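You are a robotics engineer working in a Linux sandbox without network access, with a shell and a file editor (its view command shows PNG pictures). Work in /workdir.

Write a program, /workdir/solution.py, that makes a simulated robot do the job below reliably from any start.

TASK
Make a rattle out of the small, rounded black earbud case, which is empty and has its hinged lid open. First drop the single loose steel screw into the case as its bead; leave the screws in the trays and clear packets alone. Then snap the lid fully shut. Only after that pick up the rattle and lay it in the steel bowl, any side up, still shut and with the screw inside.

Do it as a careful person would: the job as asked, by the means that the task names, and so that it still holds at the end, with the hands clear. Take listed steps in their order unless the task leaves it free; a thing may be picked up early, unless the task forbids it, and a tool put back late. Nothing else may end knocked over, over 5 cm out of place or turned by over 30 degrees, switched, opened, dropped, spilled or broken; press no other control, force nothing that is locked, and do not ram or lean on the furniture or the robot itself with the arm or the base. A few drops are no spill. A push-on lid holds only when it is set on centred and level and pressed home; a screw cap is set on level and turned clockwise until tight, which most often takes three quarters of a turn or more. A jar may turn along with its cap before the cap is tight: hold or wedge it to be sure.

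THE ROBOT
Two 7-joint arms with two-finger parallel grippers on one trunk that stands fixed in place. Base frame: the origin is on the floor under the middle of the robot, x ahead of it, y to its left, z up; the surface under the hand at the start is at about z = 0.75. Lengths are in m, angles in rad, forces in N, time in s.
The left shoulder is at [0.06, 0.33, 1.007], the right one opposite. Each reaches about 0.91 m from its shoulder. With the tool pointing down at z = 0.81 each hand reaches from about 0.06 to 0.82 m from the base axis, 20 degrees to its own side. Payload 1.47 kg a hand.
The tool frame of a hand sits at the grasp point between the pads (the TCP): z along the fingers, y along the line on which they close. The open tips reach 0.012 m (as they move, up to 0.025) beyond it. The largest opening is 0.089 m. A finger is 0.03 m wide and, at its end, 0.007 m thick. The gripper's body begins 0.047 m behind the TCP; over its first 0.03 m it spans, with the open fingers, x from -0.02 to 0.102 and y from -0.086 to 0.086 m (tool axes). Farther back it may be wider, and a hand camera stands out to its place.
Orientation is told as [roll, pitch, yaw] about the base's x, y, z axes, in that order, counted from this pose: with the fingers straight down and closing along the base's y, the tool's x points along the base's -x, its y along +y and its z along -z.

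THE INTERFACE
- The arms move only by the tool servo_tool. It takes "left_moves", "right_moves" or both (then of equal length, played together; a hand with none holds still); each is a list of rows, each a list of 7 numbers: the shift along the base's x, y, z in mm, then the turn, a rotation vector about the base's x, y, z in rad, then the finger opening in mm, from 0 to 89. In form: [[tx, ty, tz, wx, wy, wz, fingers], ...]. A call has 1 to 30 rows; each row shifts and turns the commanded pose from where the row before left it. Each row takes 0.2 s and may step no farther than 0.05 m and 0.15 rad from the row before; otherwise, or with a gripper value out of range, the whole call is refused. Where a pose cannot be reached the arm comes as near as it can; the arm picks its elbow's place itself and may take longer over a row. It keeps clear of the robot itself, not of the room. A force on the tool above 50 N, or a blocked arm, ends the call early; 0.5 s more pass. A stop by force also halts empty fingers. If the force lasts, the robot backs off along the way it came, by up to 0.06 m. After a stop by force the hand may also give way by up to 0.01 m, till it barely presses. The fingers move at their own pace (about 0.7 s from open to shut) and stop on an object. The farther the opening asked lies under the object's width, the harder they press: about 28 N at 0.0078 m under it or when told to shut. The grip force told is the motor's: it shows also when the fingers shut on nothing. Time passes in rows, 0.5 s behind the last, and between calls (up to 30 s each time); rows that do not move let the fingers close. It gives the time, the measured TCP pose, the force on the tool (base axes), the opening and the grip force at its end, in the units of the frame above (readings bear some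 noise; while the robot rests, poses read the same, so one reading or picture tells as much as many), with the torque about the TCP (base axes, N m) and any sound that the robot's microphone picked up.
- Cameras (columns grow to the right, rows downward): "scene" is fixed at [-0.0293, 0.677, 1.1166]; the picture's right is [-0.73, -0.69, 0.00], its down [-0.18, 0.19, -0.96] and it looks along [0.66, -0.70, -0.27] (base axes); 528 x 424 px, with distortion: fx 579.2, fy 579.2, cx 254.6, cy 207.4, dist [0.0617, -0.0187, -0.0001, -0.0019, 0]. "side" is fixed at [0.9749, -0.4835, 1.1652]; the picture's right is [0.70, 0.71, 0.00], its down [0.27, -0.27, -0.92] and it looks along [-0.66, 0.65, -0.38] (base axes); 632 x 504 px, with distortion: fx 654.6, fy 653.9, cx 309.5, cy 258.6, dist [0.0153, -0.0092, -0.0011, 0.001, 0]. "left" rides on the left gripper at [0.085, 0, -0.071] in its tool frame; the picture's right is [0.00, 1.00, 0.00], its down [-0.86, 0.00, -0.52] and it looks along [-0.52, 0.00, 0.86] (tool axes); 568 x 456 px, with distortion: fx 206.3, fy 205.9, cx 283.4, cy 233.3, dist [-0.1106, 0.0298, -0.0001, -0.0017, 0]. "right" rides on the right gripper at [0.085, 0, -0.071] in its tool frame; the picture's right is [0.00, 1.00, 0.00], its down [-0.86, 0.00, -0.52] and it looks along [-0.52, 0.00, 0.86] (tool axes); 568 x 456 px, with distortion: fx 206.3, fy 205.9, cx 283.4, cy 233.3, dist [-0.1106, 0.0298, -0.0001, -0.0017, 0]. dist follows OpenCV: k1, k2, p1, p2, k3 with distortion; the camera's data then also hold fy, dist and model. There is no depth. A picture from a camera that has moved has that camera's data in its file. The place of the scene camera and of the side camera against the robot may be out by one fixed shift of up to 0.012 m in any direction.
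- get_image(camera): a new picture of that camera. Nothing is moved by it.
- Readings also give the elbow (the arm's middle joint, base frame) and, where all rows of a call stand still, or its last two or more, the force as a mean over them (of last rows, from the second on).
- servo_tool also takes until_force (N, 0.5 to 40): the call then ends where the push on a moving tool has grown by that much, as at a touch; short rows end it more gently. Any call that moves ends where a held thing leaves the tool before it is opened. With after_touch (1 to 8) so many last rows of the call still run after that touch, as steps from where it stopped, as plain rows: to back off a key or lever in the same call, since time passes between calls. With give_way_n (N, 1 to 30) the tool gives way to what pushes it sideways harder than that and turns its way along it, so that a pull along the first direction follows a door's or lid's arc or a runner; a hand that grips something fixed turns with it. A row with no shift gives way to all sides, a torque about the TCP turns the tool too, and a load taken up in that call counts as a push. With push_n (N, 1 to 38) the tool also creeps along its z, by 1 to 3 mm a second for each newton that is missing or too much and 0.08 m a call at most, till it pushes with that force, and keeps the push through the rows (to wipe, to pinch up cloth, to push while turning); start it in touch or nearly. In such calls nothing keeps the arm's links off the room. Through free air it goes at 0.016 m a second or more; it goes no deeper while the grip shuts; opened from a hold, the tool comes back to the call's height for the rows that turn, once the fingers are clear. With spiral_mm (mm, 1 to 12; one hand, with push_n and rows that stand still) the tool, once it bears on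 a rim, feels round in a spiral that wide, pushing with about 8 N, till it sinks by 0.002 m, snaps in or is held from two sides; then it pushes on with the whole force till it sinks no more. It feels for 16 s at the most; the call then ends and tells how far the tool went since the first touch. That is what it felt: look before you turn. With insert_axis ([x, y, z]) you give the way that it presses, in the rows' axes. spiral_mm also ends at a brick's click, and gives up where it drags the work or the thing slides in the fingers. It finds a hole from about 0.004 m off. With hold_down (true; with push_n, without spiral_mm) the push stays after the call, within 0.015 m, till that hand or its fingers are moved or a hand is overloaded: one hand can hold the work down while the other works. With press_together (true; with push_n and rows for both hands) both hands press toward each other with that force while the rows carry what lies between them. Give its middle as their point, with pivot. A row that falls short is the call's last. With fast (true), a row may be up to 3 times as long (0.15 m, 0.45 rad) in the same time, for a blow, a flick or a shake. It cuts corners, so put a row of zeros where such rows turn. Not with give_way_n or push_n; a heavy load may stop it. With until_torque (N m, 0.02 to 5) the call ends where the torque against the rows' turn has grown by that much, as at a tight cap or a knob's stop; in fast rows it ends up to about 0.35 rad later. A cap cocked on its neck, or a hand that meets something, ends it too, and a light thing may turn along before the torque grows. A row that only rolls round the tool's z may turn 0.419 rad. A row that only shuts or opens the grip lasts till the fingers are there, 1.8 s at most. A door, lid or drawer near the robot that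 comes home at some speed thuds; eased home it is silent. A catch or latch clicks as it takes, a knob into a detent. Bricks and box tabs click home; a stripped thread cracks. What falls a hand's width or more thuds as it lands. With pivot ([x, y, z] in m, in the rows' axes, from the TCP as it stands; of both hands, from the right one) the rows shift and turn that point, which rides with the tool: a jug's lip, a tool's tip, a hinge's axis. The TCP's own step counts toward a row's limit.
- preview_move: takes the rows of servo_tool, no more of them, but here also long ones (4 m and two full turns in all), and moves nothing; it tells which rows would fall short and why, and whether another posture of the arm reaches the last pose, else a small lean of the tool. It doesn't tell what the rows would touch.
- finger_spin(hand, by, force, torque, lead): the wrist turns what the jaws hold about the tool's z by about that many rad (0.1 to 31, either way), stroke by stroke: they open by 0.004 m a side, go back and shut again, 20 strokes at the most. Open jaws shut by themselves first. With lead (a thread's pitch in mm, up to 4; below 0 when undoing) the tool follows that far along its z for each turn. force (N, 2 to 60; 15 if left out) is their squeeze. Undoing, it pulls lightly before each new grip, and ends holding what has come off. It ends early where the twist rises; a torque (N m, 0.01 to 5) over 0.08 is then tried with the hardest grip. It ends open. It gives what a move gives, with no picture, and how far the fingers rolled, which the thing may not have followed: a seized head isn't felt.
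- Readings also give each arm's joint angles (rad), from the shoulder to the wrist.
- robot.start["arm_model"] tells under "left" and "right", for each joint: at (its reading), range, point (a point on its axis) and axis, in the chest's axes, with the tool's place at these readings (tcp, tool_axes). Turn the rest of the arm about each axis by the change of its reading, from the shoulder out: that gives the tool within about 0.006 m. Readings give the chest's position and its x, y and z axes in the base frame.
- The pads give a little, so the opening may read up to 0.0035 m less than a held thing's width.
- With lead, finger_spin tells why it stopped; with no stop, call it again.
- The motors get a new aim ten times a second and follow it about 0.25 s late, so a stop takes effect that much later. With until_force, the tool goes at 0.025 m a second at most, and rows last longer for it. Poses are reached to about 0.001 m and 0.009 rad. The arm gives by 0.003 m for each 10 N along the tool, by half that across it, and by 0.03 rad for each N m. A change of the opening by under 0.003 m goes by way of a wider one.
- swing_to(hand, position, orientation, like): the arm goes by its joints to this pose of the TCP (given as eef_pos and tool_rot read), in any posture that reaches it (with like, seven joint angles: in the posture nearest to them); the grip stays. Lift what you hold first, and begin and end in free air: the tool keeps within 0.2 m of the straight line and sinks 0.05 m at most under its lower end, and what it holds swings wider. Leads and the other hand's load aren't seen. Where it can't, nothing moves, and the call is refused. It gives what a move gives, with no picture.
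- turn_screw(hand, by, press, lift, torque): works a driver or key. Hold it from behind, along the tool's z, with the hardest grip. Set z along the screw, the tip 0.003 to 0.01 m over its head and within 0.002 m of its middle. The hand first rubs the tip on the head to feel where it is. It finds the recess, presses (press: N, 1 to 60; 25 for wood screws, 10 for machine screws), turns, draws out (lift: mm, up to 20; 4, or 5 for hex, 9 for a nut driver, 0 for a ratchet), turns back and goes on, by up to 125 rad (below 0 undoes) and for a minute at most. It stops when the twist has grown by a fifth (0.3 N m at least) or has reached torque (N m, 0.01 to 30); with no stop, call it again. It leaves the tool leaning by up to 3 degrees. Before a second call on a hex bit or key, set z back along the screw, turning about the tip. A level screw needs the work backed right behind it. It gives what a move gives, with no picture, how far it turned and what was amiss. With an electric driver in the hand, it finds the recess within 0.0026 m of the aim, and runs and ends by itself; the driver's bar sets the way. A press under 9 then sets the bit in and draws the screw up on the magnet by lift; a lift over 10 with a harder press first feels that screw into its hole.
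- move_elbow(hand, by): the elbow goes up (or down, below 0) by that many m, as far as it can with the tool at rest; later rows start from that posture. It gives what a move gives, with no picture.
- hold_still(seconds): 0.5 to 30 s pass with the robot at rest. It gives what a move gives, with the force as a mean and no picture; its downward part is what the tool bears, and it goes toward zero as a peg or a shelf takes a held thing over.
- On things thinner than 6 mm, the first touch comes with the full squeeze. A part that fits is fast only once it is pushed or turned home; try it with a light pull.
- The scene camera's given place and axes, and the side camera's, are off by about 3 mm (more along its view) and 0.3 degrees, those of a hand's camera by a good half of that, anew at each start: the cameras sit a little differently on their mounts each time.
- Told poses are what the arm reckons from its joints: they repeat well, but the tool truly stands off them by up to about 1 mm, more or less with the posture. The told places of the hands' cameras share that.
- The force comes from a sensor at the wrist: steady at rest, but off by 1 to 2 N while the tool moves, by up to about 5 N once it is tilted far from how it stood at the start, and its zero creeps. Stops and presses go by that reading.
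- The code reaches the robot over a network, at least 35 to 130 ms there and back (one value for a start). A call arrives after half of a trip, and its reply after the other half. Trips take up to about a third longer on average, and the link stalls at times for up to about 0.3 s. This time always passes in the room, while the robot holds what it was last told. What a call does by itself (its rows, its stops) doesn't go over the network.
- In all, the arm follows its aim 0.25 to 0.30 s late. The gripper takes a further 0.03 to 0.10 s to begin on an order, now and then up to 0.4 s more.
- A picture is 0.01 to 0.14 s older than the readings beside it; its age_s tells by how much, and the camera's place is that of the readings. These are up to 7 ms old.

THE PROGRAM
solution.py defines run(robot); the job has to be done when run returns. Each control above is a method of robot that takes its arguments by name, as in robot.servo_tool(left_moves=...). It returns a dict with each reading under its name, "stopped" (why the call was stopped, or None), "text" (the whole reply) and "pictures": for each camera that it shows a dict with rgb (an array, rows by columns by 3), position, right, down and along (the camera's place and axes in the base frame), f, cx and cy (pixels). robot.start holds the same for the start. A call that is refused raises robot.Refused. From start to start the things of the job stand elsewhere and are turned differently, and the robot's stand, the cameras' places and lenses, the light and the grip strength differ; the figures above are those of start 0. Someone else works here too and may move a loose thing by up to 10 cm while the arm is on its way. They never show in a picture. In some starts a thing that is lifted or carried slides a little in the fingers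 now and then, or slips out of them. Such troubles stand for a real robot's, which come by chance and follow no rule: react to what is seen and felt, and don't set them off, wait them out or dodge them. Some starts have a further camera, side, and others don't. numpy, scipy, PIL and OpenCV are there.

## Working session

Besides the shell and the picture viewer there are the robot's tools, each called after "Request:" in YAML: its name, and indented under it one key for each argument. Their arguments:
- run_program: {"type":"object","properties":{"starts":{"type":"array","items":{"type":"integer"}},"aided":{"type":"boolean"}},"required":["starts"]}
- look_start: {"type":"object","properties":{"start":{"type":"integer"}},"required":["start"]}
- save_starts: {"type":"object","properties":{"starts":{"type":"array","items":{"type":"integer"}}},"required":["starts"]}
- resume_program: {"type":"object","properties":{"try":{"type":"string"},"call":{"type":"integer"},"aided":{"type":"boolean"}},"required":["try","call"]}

Start 0 reads:
clock: 0.0
left_eef_pos: [0.3713, 0.125, 1.0824]
left_tool_rot: [-0.002, 0.0, 0.0]
left_wrist_force: [0.0, 0.0, 0.0]
left_ft_torque: [0.0, 0.0, 0.0]
left_finger_gap: 0.0888
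left_grip_force: 0.2
left_joint angles: [1.063, -0.393, -0.386, 2.065, -0.145, 1.443, -2.419]
left_elbow: [0.045, 0.3981, 1.296]
right_eef_pos: [0.4028, -0.2273, 1.073]
right_tool_rot: [0.0, 0.0, 0.0]
right_wrist_force: [0.0, 0.0, 0.0]
right_ft_torque: [0.0, 0.0, 0.0]
right_finger_gap: 0.0888
right_grip_force: 0.0
right_joint angles: [1.344, -0.637, -0.761, 2.114, -0.424, 1.524, -2.429]
right_elbow: [0.0628, -0.478, 1.265]
chest position: [0.0001, -0.0001, 1.0071]
chest axes: [[1.0, -0.0002, 0.0], [0.0002, 1.0, 0.0], [0.0, 0.0, 1.0]]
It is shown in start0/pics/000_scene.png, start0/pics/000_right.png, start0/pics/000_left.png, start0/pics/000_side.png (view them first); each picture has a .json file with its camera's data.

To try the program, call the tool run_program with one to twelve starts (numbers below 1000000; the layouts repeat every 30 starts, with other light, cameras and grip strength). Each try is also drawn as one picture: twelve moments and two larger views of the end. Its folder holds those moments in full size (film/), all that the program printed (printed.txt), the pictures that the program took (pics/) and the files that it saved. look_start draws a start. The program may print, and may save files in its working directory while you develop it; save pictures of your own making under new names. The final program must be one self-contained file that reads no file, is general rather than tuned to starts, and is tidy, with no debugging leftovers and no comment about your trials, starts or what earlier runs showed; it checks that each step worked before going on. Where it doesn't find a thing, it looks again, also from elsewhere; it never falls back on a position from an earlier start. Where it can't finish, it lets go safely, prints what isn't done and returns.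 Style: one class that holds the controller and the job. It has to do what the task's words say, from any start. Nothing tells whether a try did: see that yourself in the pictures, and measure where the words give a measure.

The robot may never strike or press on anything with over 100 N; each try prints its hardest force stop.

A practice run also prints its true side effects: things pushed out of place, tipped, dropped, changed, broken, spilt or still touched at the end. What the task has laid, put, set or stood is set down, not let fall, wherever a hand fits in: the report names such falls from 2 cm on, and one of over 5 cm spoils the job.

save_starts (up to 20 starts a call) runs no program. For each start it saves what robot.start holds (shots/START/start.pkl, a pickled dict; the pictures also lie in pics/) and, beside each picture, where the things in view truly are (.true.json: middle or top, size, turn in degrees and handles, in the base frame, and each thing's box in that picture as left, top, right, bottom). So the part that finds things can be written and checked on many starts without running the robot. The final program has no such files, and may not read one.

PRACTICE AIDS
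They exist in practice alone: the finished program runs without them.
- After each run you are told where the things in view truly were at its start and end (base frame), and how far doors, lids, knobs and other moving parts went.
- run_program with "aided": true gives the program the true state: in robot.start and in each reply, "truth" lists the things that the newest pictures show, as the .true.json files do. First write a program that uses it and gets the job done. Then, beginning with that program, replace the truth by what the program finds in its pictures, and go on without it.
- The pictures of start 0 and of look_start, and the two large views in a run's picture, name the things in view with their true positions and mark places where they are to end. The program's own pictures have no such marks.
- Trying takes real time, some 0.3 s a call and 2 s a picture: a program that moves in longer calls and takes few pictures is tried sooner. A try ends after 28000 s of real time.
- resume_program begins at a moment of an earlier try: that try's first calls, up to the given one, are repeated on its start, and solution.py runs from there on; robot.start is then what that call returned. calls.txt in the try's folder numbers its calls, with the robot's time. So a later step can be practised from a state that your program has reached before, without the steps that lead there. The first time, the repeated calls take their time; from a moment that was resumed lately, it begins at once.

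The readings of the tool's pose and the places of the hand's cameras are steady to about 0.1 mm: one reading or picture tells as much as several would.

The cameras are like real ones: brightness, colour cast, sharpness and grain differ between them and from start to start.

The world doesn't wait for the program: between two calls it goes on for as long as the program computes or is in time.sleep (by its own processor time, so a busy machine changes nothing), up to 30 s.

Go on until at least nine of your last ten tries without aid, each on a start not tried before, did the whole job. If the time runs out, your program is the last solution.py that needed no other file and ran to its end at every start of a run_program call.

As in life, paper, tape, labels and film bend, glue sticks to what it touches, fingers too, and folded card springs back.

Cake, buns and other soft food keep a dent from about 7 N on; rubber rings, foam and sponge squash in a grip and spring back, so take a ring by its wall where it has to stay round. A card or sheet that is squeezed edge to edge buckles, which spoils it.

```bash
cd /workdir; ls -laR . | head -50; for f in start0/pics/*.json; do echo $f; cat $f; echo; done; nproc; free -g; python3 -c "import cv2, scipy, numpy; print(cv2.__version__, scipy.__version__, numpy.__version__)"; pip list 2>/dev/null
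```

```text
.:
total 16
drwxr-xr-x  4 agent agent 4096 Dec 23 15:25 .
drwxr-xr-x 22 root  root  4096 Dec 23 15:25 ..
drwxr-xr-x  2 agent agent 4096 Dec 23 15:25 pics
drwxr-xr-x  3 agent agent 4096 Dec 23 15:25 start0

./pics:
total 8
drwxr-xr-x 2 agent agent 4096 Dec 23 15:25 .
drwxr-xr-x 4 agent agent 4096 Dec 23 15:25 ..

./start0:
total 12
drwxr-xr-x 3 agent agent 4096 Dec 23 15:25 .
drwxr-xr-x 4 agent agent 4096 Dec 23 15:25 ..
drwxr-xr-x 2 agent agent 4096 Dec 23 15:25 pics

./start0/pics:
total 1472
drwxr-xr-x 2 agent agent   4096 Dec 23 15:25 .
drwxr-xr-x 3 agent agent   4096 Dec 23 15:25 ..
-rw-r--r-- 1 agent agent    277 Jan  1  1970 000_left.json
-rw-r--r-- 1 agent agent 347086 Jan  1  1970 000_left.png
-rw-r--r-- 1 agent agent    276 Jan  1  1970 000_right.json
-rw-r--r-- 1 agent agent 347295 Jan  1  1970 000_right.png
-rw-r--r-- 1 agent agent    278 Jan  1  1970 000_scene.json
-rw-r--r-- 1 agent agent 323214 Jan  1  1970 000_scene.png
-rw-r--r-- 1 agent agent    276 Jan  1  1970 000_side.json
-rw-r--r-- 1 agent agent 459173 Jan  1  1970 000_side.png
start0/pics/000_left.json
{"position": [0.2864, 0.1249, 1.1538], "right": [-0.0009, 1.0, -0.0011], "down": [0.8555, 0.0013, 0.5177], "along": [0.5178, -0.0004, -0.8555], "f": 206.3, "cx": 283.4, "cy": 233.3, "fy": 205.9, "dist": [-0.1106, 0.0298, -0.0001, -0.0017, 0], "model": "radial", "age_s": 0.039}
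start0/pics/000_right.json
{"position": [0.3176, -0.2272, 1.1437], "right": [-0.0008, 1.0, 0.0002], "down": [0.8556, 0.0006, 0.5176], "along": [0.5176, 0.0007, -0.8556], "f": 206.3, "cx": 283.4, "cy": 233.3, "fy": 205.9, "dist": [-0.1106, 0.0298, -0.0001, -0.0017, 0], "model": "radial", "age_s": 0.016}
start0/pics/000_scene.json
{"position": [-0.0293, 0.677, 1.1166], "right": [-0.7268, -0.6869, 0.0], "down": [-0.1836, 0.1943, -0.9636], "along": [0.6619, -0.7003, -0.2673], "f": 579.2, "cx": 254.6, "cy": 207.4, "fy": 579.2, "dist": [0.0617, -0.0187, -0.0001, -0.0019, 0], "model": "radial", "age_s": 0.04}
start0/pics/000_side.json
{"position": [0.9749, -0.4835, 1.1652], "right": [0.7023, 0.7119, 0.0], "down": [0.2738, -0.2701, -0.9231], "along": [-0.6572, 0.6483, -0.3846], "f": 654.6, "cx": 309.5, "cy": 258.6, "fy": 653.9, "dist": [0.0153, -0.0092, -0.0011, 0.001, 0], "model": "radial", "age_s": 0.043}
2
               total        used        free      shared  buff/cache   available
Mem:               3           0           3           0           0           3
Swap:              0           0           0
4.12.0 1.16.1 2.3.5
```

View /workdir/start0/pics/000_scene.png

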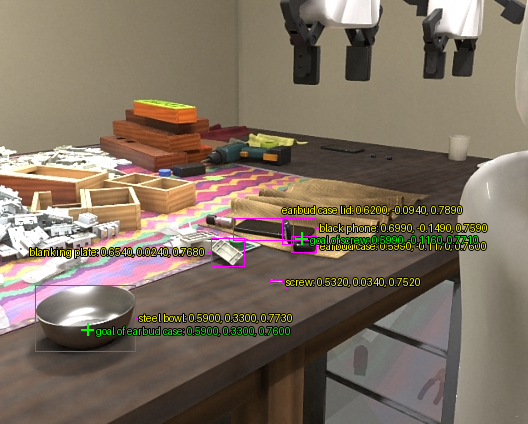

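View /workdir/start0/pics/000_right.png

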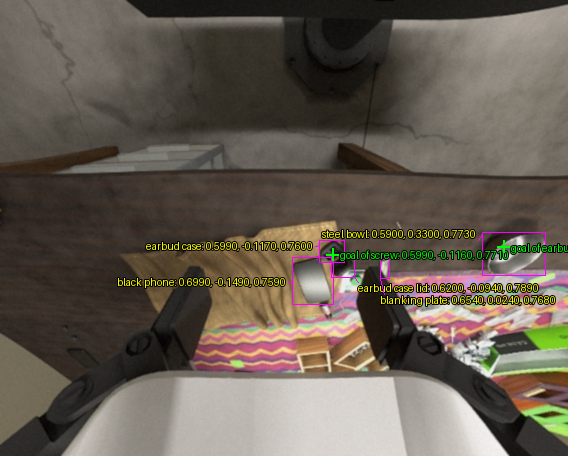

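View /workdir/start0/pics/000_left.png

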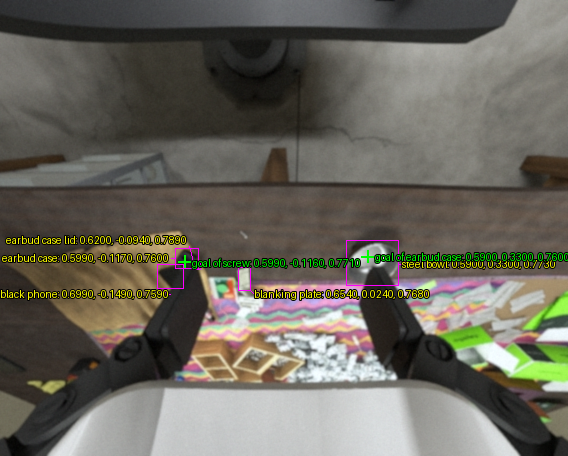

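View /workdir/start0/pics/000_side.png

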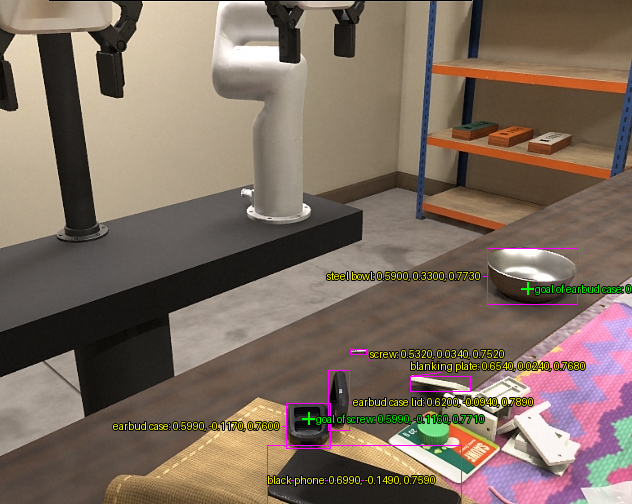

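Request:
save_starts:
  starts: [0,1,2,3,4,5,6,7,8,9,10,11,12,13,14,15,16,17,18,19]

```text
shots/0: start.pkl, pics/000_scene.true.json, pics/000_right.true.json, pics/000_left.true.json, pics/000_side.true.json
shots/1: start.pkl, pics/000_scene.true.json, pics/000_right.true.json, pics/000_left.true.json, pics/000_side.true.json
shots/2: start.pkl, pics/000_scene.true.json, pics/000_right.true.json, pics/000_left.true.json, pics/000_side.true.json
shots/3: start.pkl, pics/000_scene.true.json, pics/000_right.true.json, pics/000_left.true.json, pics/000_side.true.json
shots/4: start.pkl, pics/000_scene.true.json, pics/000_right.true.json, pics/000_left.true.json, pics/000_side.true.json
shots/5: start.pkl, pics/000_scene.true.json, pics/000_right.true.json, pics/000_left.true.json, pics/000_side.true.json
shots/6: start.pkl, pics/000_scene.true.json, pics/000_right.true.json, pics/000_left.true.json, pics/000_side.true.json
shots/7: start.pkl, pics/000_scene.true.json, pics/000_right.true.json, pics/000_left.true.json, pics/000_side.true.json
shots/8: start.pkl, pics/000_scene.true.json, pics/000_right.true.json, pics/000_left.true.json, pics/000_side.true.json
shots/9: start.pkl, pics/000_scene.true.json, pics/000_right.true.json, pics/000_left.true.json, pics/000_side.true.json
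shots/10: start.pkl, pics/000_scene.true.json, pics/000_right.true.json, pics/000_left.true.json, pics/000_side.true.json
shots/11: start.pkl, pics/000_scene.true.json, pics/000_right.true.json, pics/000_left.true.json, pics/000_side.true.json
shots/12: start.pkl, pics/000_scene.true.json, pics/000_right.true.json, pics/000_left.true.json, pics/000_side.true.json
shots/13: start.pkl, pics/000_scene.true.json, pics/000_right.true.json, pics/000_left.true.json, pics/000_side.true.json
shots/14: start.pkl, pics/000_scene.true.json, pics/000_right.true.json, pics/000_left.true.json, pics/000_side.true.json
shots/15: start.pkl, pics/000_scene.true.json, pics/000_right.true.json, pics/000_left.true.json, pics/000_side.true.json
shots/16: start.pkl, pics/000_scene.true.json, pics/000_right.true.json, pics/000_left.true.json, pics/000_side.true.json
shots/17: start.pkl, pics/000_scene.true.json, pics/000_right.true.json, pics/000_left.true.json, pics/000_side.true.json
shots/18: start.pkl, pics/000_scene.true.json, pics/000_right.true.json, pics/000_left.true.json, pics/000_side.true.json
shots/19: start.pkl, pics/000_scene.true.json, pics/000_right.true.json, pics/000_left.true.json, pics/000_side.true.json
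```

Request:
save_starts:
  starts: [20,21,22,23,24,25,26,27,28,29]

```text
shots/20: start.pkl, pics/000_scene.true.json, pics/000_right.true.json, pics/000_left.true.json, pics/000_side.true.json
shots/21: start.pkl, pics/000_scene.true.json, pics/000_right.true.json, pics/000_left.true.json, pics/000_side.true.json
shots/22: start.pkl, pics/000_scene.true.json, pics/000_right.true.json, pics/000_left.true.json, pics/000_side.true.json
shots/23: start.pkl, pics/000_scene.true.json, pics/000_right.true.json, pics/000_left.true.json, pics/000_side.true.json
shots/24: start.pkl, pics/000_scene.true.json, pics/000_right.true.json, pics/000_left.true.json, pics/000_side.true.json
shots/25: start.pkl, pics/000_scene.true.json, pics/000_right.true.json, pics/000_left.true.json, pics/000_side.true.json
shots/26: start.pkl, pics/000_scene.true.json, pics/000_right.true.json, pics/000_left.true.json, pics/000_side.true.json
shots/27: start.pkl, pics/000_scene.true.json, pics/000_right.true.json, pics/000_left.true.json, pics/000_side.true.json
shots/28: start.pkl, pics/000_scene.true.json, pics/000_right.true.json, pics/000_left.true.json, pics/000_side.true.json
shots/29: start.pkl, pics/000_scene.true.json, pics/000_right.true.json, pics/000_left.true.json, pics/000_side.true.json
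```

```bash
cd /workdir; ls shots/0 shots/0/pics; cat shots/0/pics/000_side.true.json; echo; cat shots/0/pics/000_scene.true.json; python3 -c "
import pickle
s=pickle.load(open('shots/0/start.pkl','rb'))
for k,v in s.items():
    if k=='pictures':
        for c,p in v.items(): print(c,{a:(b if a!='rgb' else b.shape) for a,b in p.items()})
    else: print(k,repr(v))
"
```

```text
shots/0:
pics
start.pkl

shots/0/pics:
000_left.json
000_left.png
000_left.true.json
000_right.json
000_right.png
000_right.true.json
000_scene.json
000_scene.png
000_scene.true.json
000_side.json
000_side.png
000_side.true.json
{"time_s": 0.0, "things": [{"name": "screw", "centre": [0.532, 0.034, 0.752], "size": [0.018, 0.006, 0.005], "yaw": 43.0, "tilt": 5, "foot_top_z": [0.749, 0.755], "box": [350, 349, 366, 354]}, {"name": "earbud case", "centre": [0.599, -0.117, 0.76], "size": [0.056, 0.042, 0.015], "yaw": -42.0, "tilt": 2, "foot_top_z": [0.752, 0.769], "box": [286, 403, 330, 448]}, {"name": "earbud case lid", "centre": [0.62, -0.094, 0.789], "handles": [[0.622, -0.094, 0.809]], "moves": "turns", "axis": [-0.74, 0.67, 0.03], "pivot": [0.613, -0.101, 0.768], "now": 100.0, "shut_open": [0.0, 100.0], "box": [328, 370, 349, 430]}, {"name": "steel bowl", "centre": [0.59, 0.33, 0.773], "size": [0.12, 0.117, 0.046], "yaw": 149.0, "tilt": 0, "foot_top_z": [0.75, 0.796], "box": [487, 248, 577, 304]}, {"name": "blanking plate", "centre": [0.654, 0.024, 0.768], "size": [0.058, 0.027, 0.006], "yaw": 180.0, "tilt": 142, "foot_top_z": [0.75, 0.786], "box": [410, 376, 470, 391]}, {"name": "black phone", "centre": [0.699, -0.149, 0.759], "size": [0.072, 0.152, 0.009], "yaw": -71.0, "tilt": 1, "foot_top_z": [0.753, 0.764], "box": [267, 445, 461, 516]}]}
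{"time_s": 0.0, "things": [{"name": "screw", "centre": [0.532, 0.034, 0.752], "size": [0.018, 0.006, 0.005], "yaw": 43.0, "tilt": 5, "foot_top_z": [0.749, 0.755], "box": [270, 280, 282, 283]}, {"name": "earbud case", "centre": [0.599, -0.117, 0.76], "size": [0.056, 0.042, 0.015], "yaw": -42.0, "tilt": 2, "foot_top_z": [0.752, 0.769], "box": [291, 236, 316, 252]}, {"name": "earbud case lid", "centre": [0.62, -0.094, 0.789], "handles": [[0.622, -0.094, 0.809]], "moves": "turns", "axis": [-0.74, 0.67, 0.03], "pivot": [0.613, -0.101, 0.768], "now": 100.0, "shut_open": [0.0, 100.0], "box": [282, 217, 293, 244]}, {"name": "steel bowl", "centre": [0.59, 0.33, 0.773], "size": [0.12, 0.117, 0.046], "yaw": 149.0, "tilt": 0, "foot_top_z": [0.75, 0.796], "box": [35, 285, 135, 351]}, {"name": "blanking plate", "centre": [0.654, 0.024, 0.768], "size": [0.058, 0.027, 0.006], "yaw": 180.0, "tilt": 142, "foot_top_z": [0.75, 0.786], "box": [211, 238, 244, 266]}, {"name": "black phone", "centre": [0.699, -0.149, 0.759], "size": [0.072, 0.152, 0.009], "yaw": -71.0, "tilt": 1, "foot_top_z": [0.753, 0.764], "box": [233, 218, 315, 240]}]}stopped None
text 'clock: 0.0\nleft_eef_pos: [0.3713, 0.125, 1.0824]\nleft_tool_rot: [-0.002, 0.0, 0.0]\nleft_wrist_force: [0.0, 0.0, 0.0]\nleft_ft_torque: [0.0, 0.0, 0.0]\nleft_finger_gap: 0.0888\nleft_grip_force: 0.2\nleft_joint angles: [1.063, -0.393, -0.386, 2.065, -0.145, 1.443, -2.419]\nleft_elbow: [0.045, 0.3981, 1.296]\nright_eef_pos: [0.4028, -0.2273, 1.073]\nright_tool_rot: [0.0, 0.0, 0.0]\nright_wrist_force: [0.0, 0.0, 0.0]\nright_ft_torque: [0.0, 0.0, 0.0]\nright_finger_gap: 0.0888\nright_grip_force: 0.0\nright_joint angles: [1.344, -0.637, -0.761, 2.114, -0.424, 1.524, -2.429]\nright_elbow: [0.0628, -0.478, 1.265]\nchest position: [0.0001, -0.0001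, 1.0071]\nchest axes: [[1.0, -0.0002, 0.0], [0.0002, 1.0, 0.0], [0.0, 0.0, 1.0]]'
clock 0.0
left_eef_pos [0.3713, 0.125, 1.0824]
left_tool_rot [-0.002, 0.0, 0.0]
left_wrist_force [0.0, 0.0, 0.0]
left_ft_torque [0.0, 0.0, 0.0]
left_finger_gap 0.0888
left_grip_force 0.2
left_joint angles [1.063, -0.393, -0.386, 2.065, -0.145, 1.443, -2.419]
left_elbow [0.045, 0.3981, 1.296]
right_eef_pos [0.4028, -0.2273, 1.073]
right_tool_rot [0.0, 0.0, 0.0]
right_wrist_force [0.0, 0.0, 0.0]
right_ft_torque [0.0, 0.0, 0.0]
right_finger_gap 0.0888
right_grip_force 0.0
right_joint angles [1.344, -0.637, -0.761, 2.114, -0.424, 1.524, -2.429]
right_elbow [0.0628, -0.478, 1.265]
chest position [0.0001, -0.0001, 1.0071]
chest axes [[1.0, -0.0002, 0.0], [0.0002, 1.0, 0.0], [0.0, 0.0, 1.0]]
scene {'position': array([-0.0293,  0.677 ,  1.1166]), 'right': array([-0.7268, -0.6869,  0.    ]), 'down': array([-0.1836,  0.1943, -0.9636]), 'along': array([ 0.6619, -0.7003, -0.2673]), 'f': 579.2, 'cx': 254.6, 'cy': 207.4, 'fy': 579.2, 'dist': array([ 0.0617, -0.0187, -0.0001, -0.0019,  0.    ]), 'model': 'radial', 'age_s': 0.04, 'rgb': (424, 528, 3)}
right {'position': array([ 0.3176, -0.2272,  1.1437]), 'right': array([-8.e-04,  1.e+00,  2.e-04]), 'down': array([8.556e-01, 6.000e-04, 5.176e-01]), 'along': array([ 5.176e-01,  7.000e-04, -8.556e-01]), 'f': 206.3, 'cx': 283.4, 'cy': 233.3, 'fy': 205.9, 'dist': array([-1.106e-01,  2.980e-02, -1.000e-04, -1.700e-03,  0.000e+00]), 'model': 'radial', 'age_s': 0.016, 'rgb': (456, 568, 3)}
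left {'position': array([0.2864, 0.1249, 1.1538]), 'right': array([-9.0e-04,  1.0e+00, -1.1e-03]), 'down': array([0.8555, 0.0013, 0.5177]), 'along': array([ 5.178e-01, -4.000e-04, -8.555e-01]), 'f': 206.3, 'cx': 283.4, 'cy': 233.3, 'fy': 205.9, 'dist': array([-1.106e-01,  2.980e-02, -1.000e-04, -1.700e-03,  0.000e+00]), 'model': 'radial', 'age_s': 0.039, 'rgb': (456, 568, 3)}
side {'position': array([ 0.9749, -0.4835,  1.1652]), 'right': array([0.7023, 0.7119, 0.    ]), 'down': array([ 0.2738, -0.2701, -0.9231]), 'along': array([-0.6572,  0.6483, -0.3846]), 'f': 654.6, 'cx': 309.5, 'cy': 258.6, 'fy': 653.9, 'dist': array([ 0.0153, -0.0092, -0.0011,  0.001 ,  0.    ]), 'model': 'radial', 'age_s': 0.043, 'rgb': (504, 632, 3)}
arm_model {'left': {'at': [1.06238, -0.39287, -0.38519, 2.0649, -0.14504, 1.44339, -2.4192], 'range': [[-3.05433, 3.05433], [-2.02458, 2.05949], [-3.05433, 3.05433], [-0.05236, 3.15905], [-3.05433, 3.05433], [-1.65806, 3.10669], [-3.05433, 3.05433]], 'point': [[0.06, 0.33, 0.0], [0.06, 0.33, 0.0], [0.0054, 0.428, 0.2707], [0.0445, 0.3983, 0.2893], [0.3141, 0.1757, 0.3223], [0.3141, 0.1757, 0.3223], [0.3711, 0.1253, 0.2254]], 'axis': [[0.0, 0.0, -1.0], [0.8735, 0.4868, 0.0], [0.1864, -0.3345, -0.9238], [0.6406, 0.7543, -0.1438], [-0.7442, 0.656, 0.1258], [0.6612, 0.7502, -0.0005], [-0.0006, 0.0013, 1.0]], 'slides': [False, False, False, False, False, False, False], 'tcp': [0.3712, 0.1251, 0.0756], 'tool_axes': [[-1.0, 0.0001, -0.0006], [0.0001, 1.0, -0.0013], [0.0006, -0.0013, -1.0]]}, 'right': {'at': [1.34408, -0.63774, -0.76096, 2.11394, -0.42377, 1.52437, -2.42985], 'range': [[-3.05433, 3.05433], [-2.02458, 2.05949], [-3.05433, 3.05433], [-0.05236, 3.15905], [-3.05433, 3.05433], [-1.65806, 3.10669], [-3.05433, 3.05433]], 'point': [[0.06, -0.33, 0.0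], [0.06, -0.33, 0.0], [0.0208, -0.5, 0.2354], [0.0629, -0.4784, 0.258], [0.3453, -0.2769, 0.3128], [0.3453, -0.2769, 0.3128], [0.4029, -0.2273, 0.2159]], 'axis': [[0.0, 0.0, 1.0], [-0.9744, 0.2248, 0.0], [-0.1339, -0.5802, 0.8034], [-0.581, 0.7027, 0.4106], [0.7565, 0.6524, -0.046], [-0.6531, 0.7573, -0.0002], [0.0005, 0.0001, -1.0]], 'slides': [False, False, False, False, False, False, False], 'tcp': [0.403, -0.2273, 0.0661], 'tool_axes': [[-1.0, 0.0001, -0.0005], [0.0001, 1.0, 0.0001], [0.0005, 0.0001, -1.0]]}}
```

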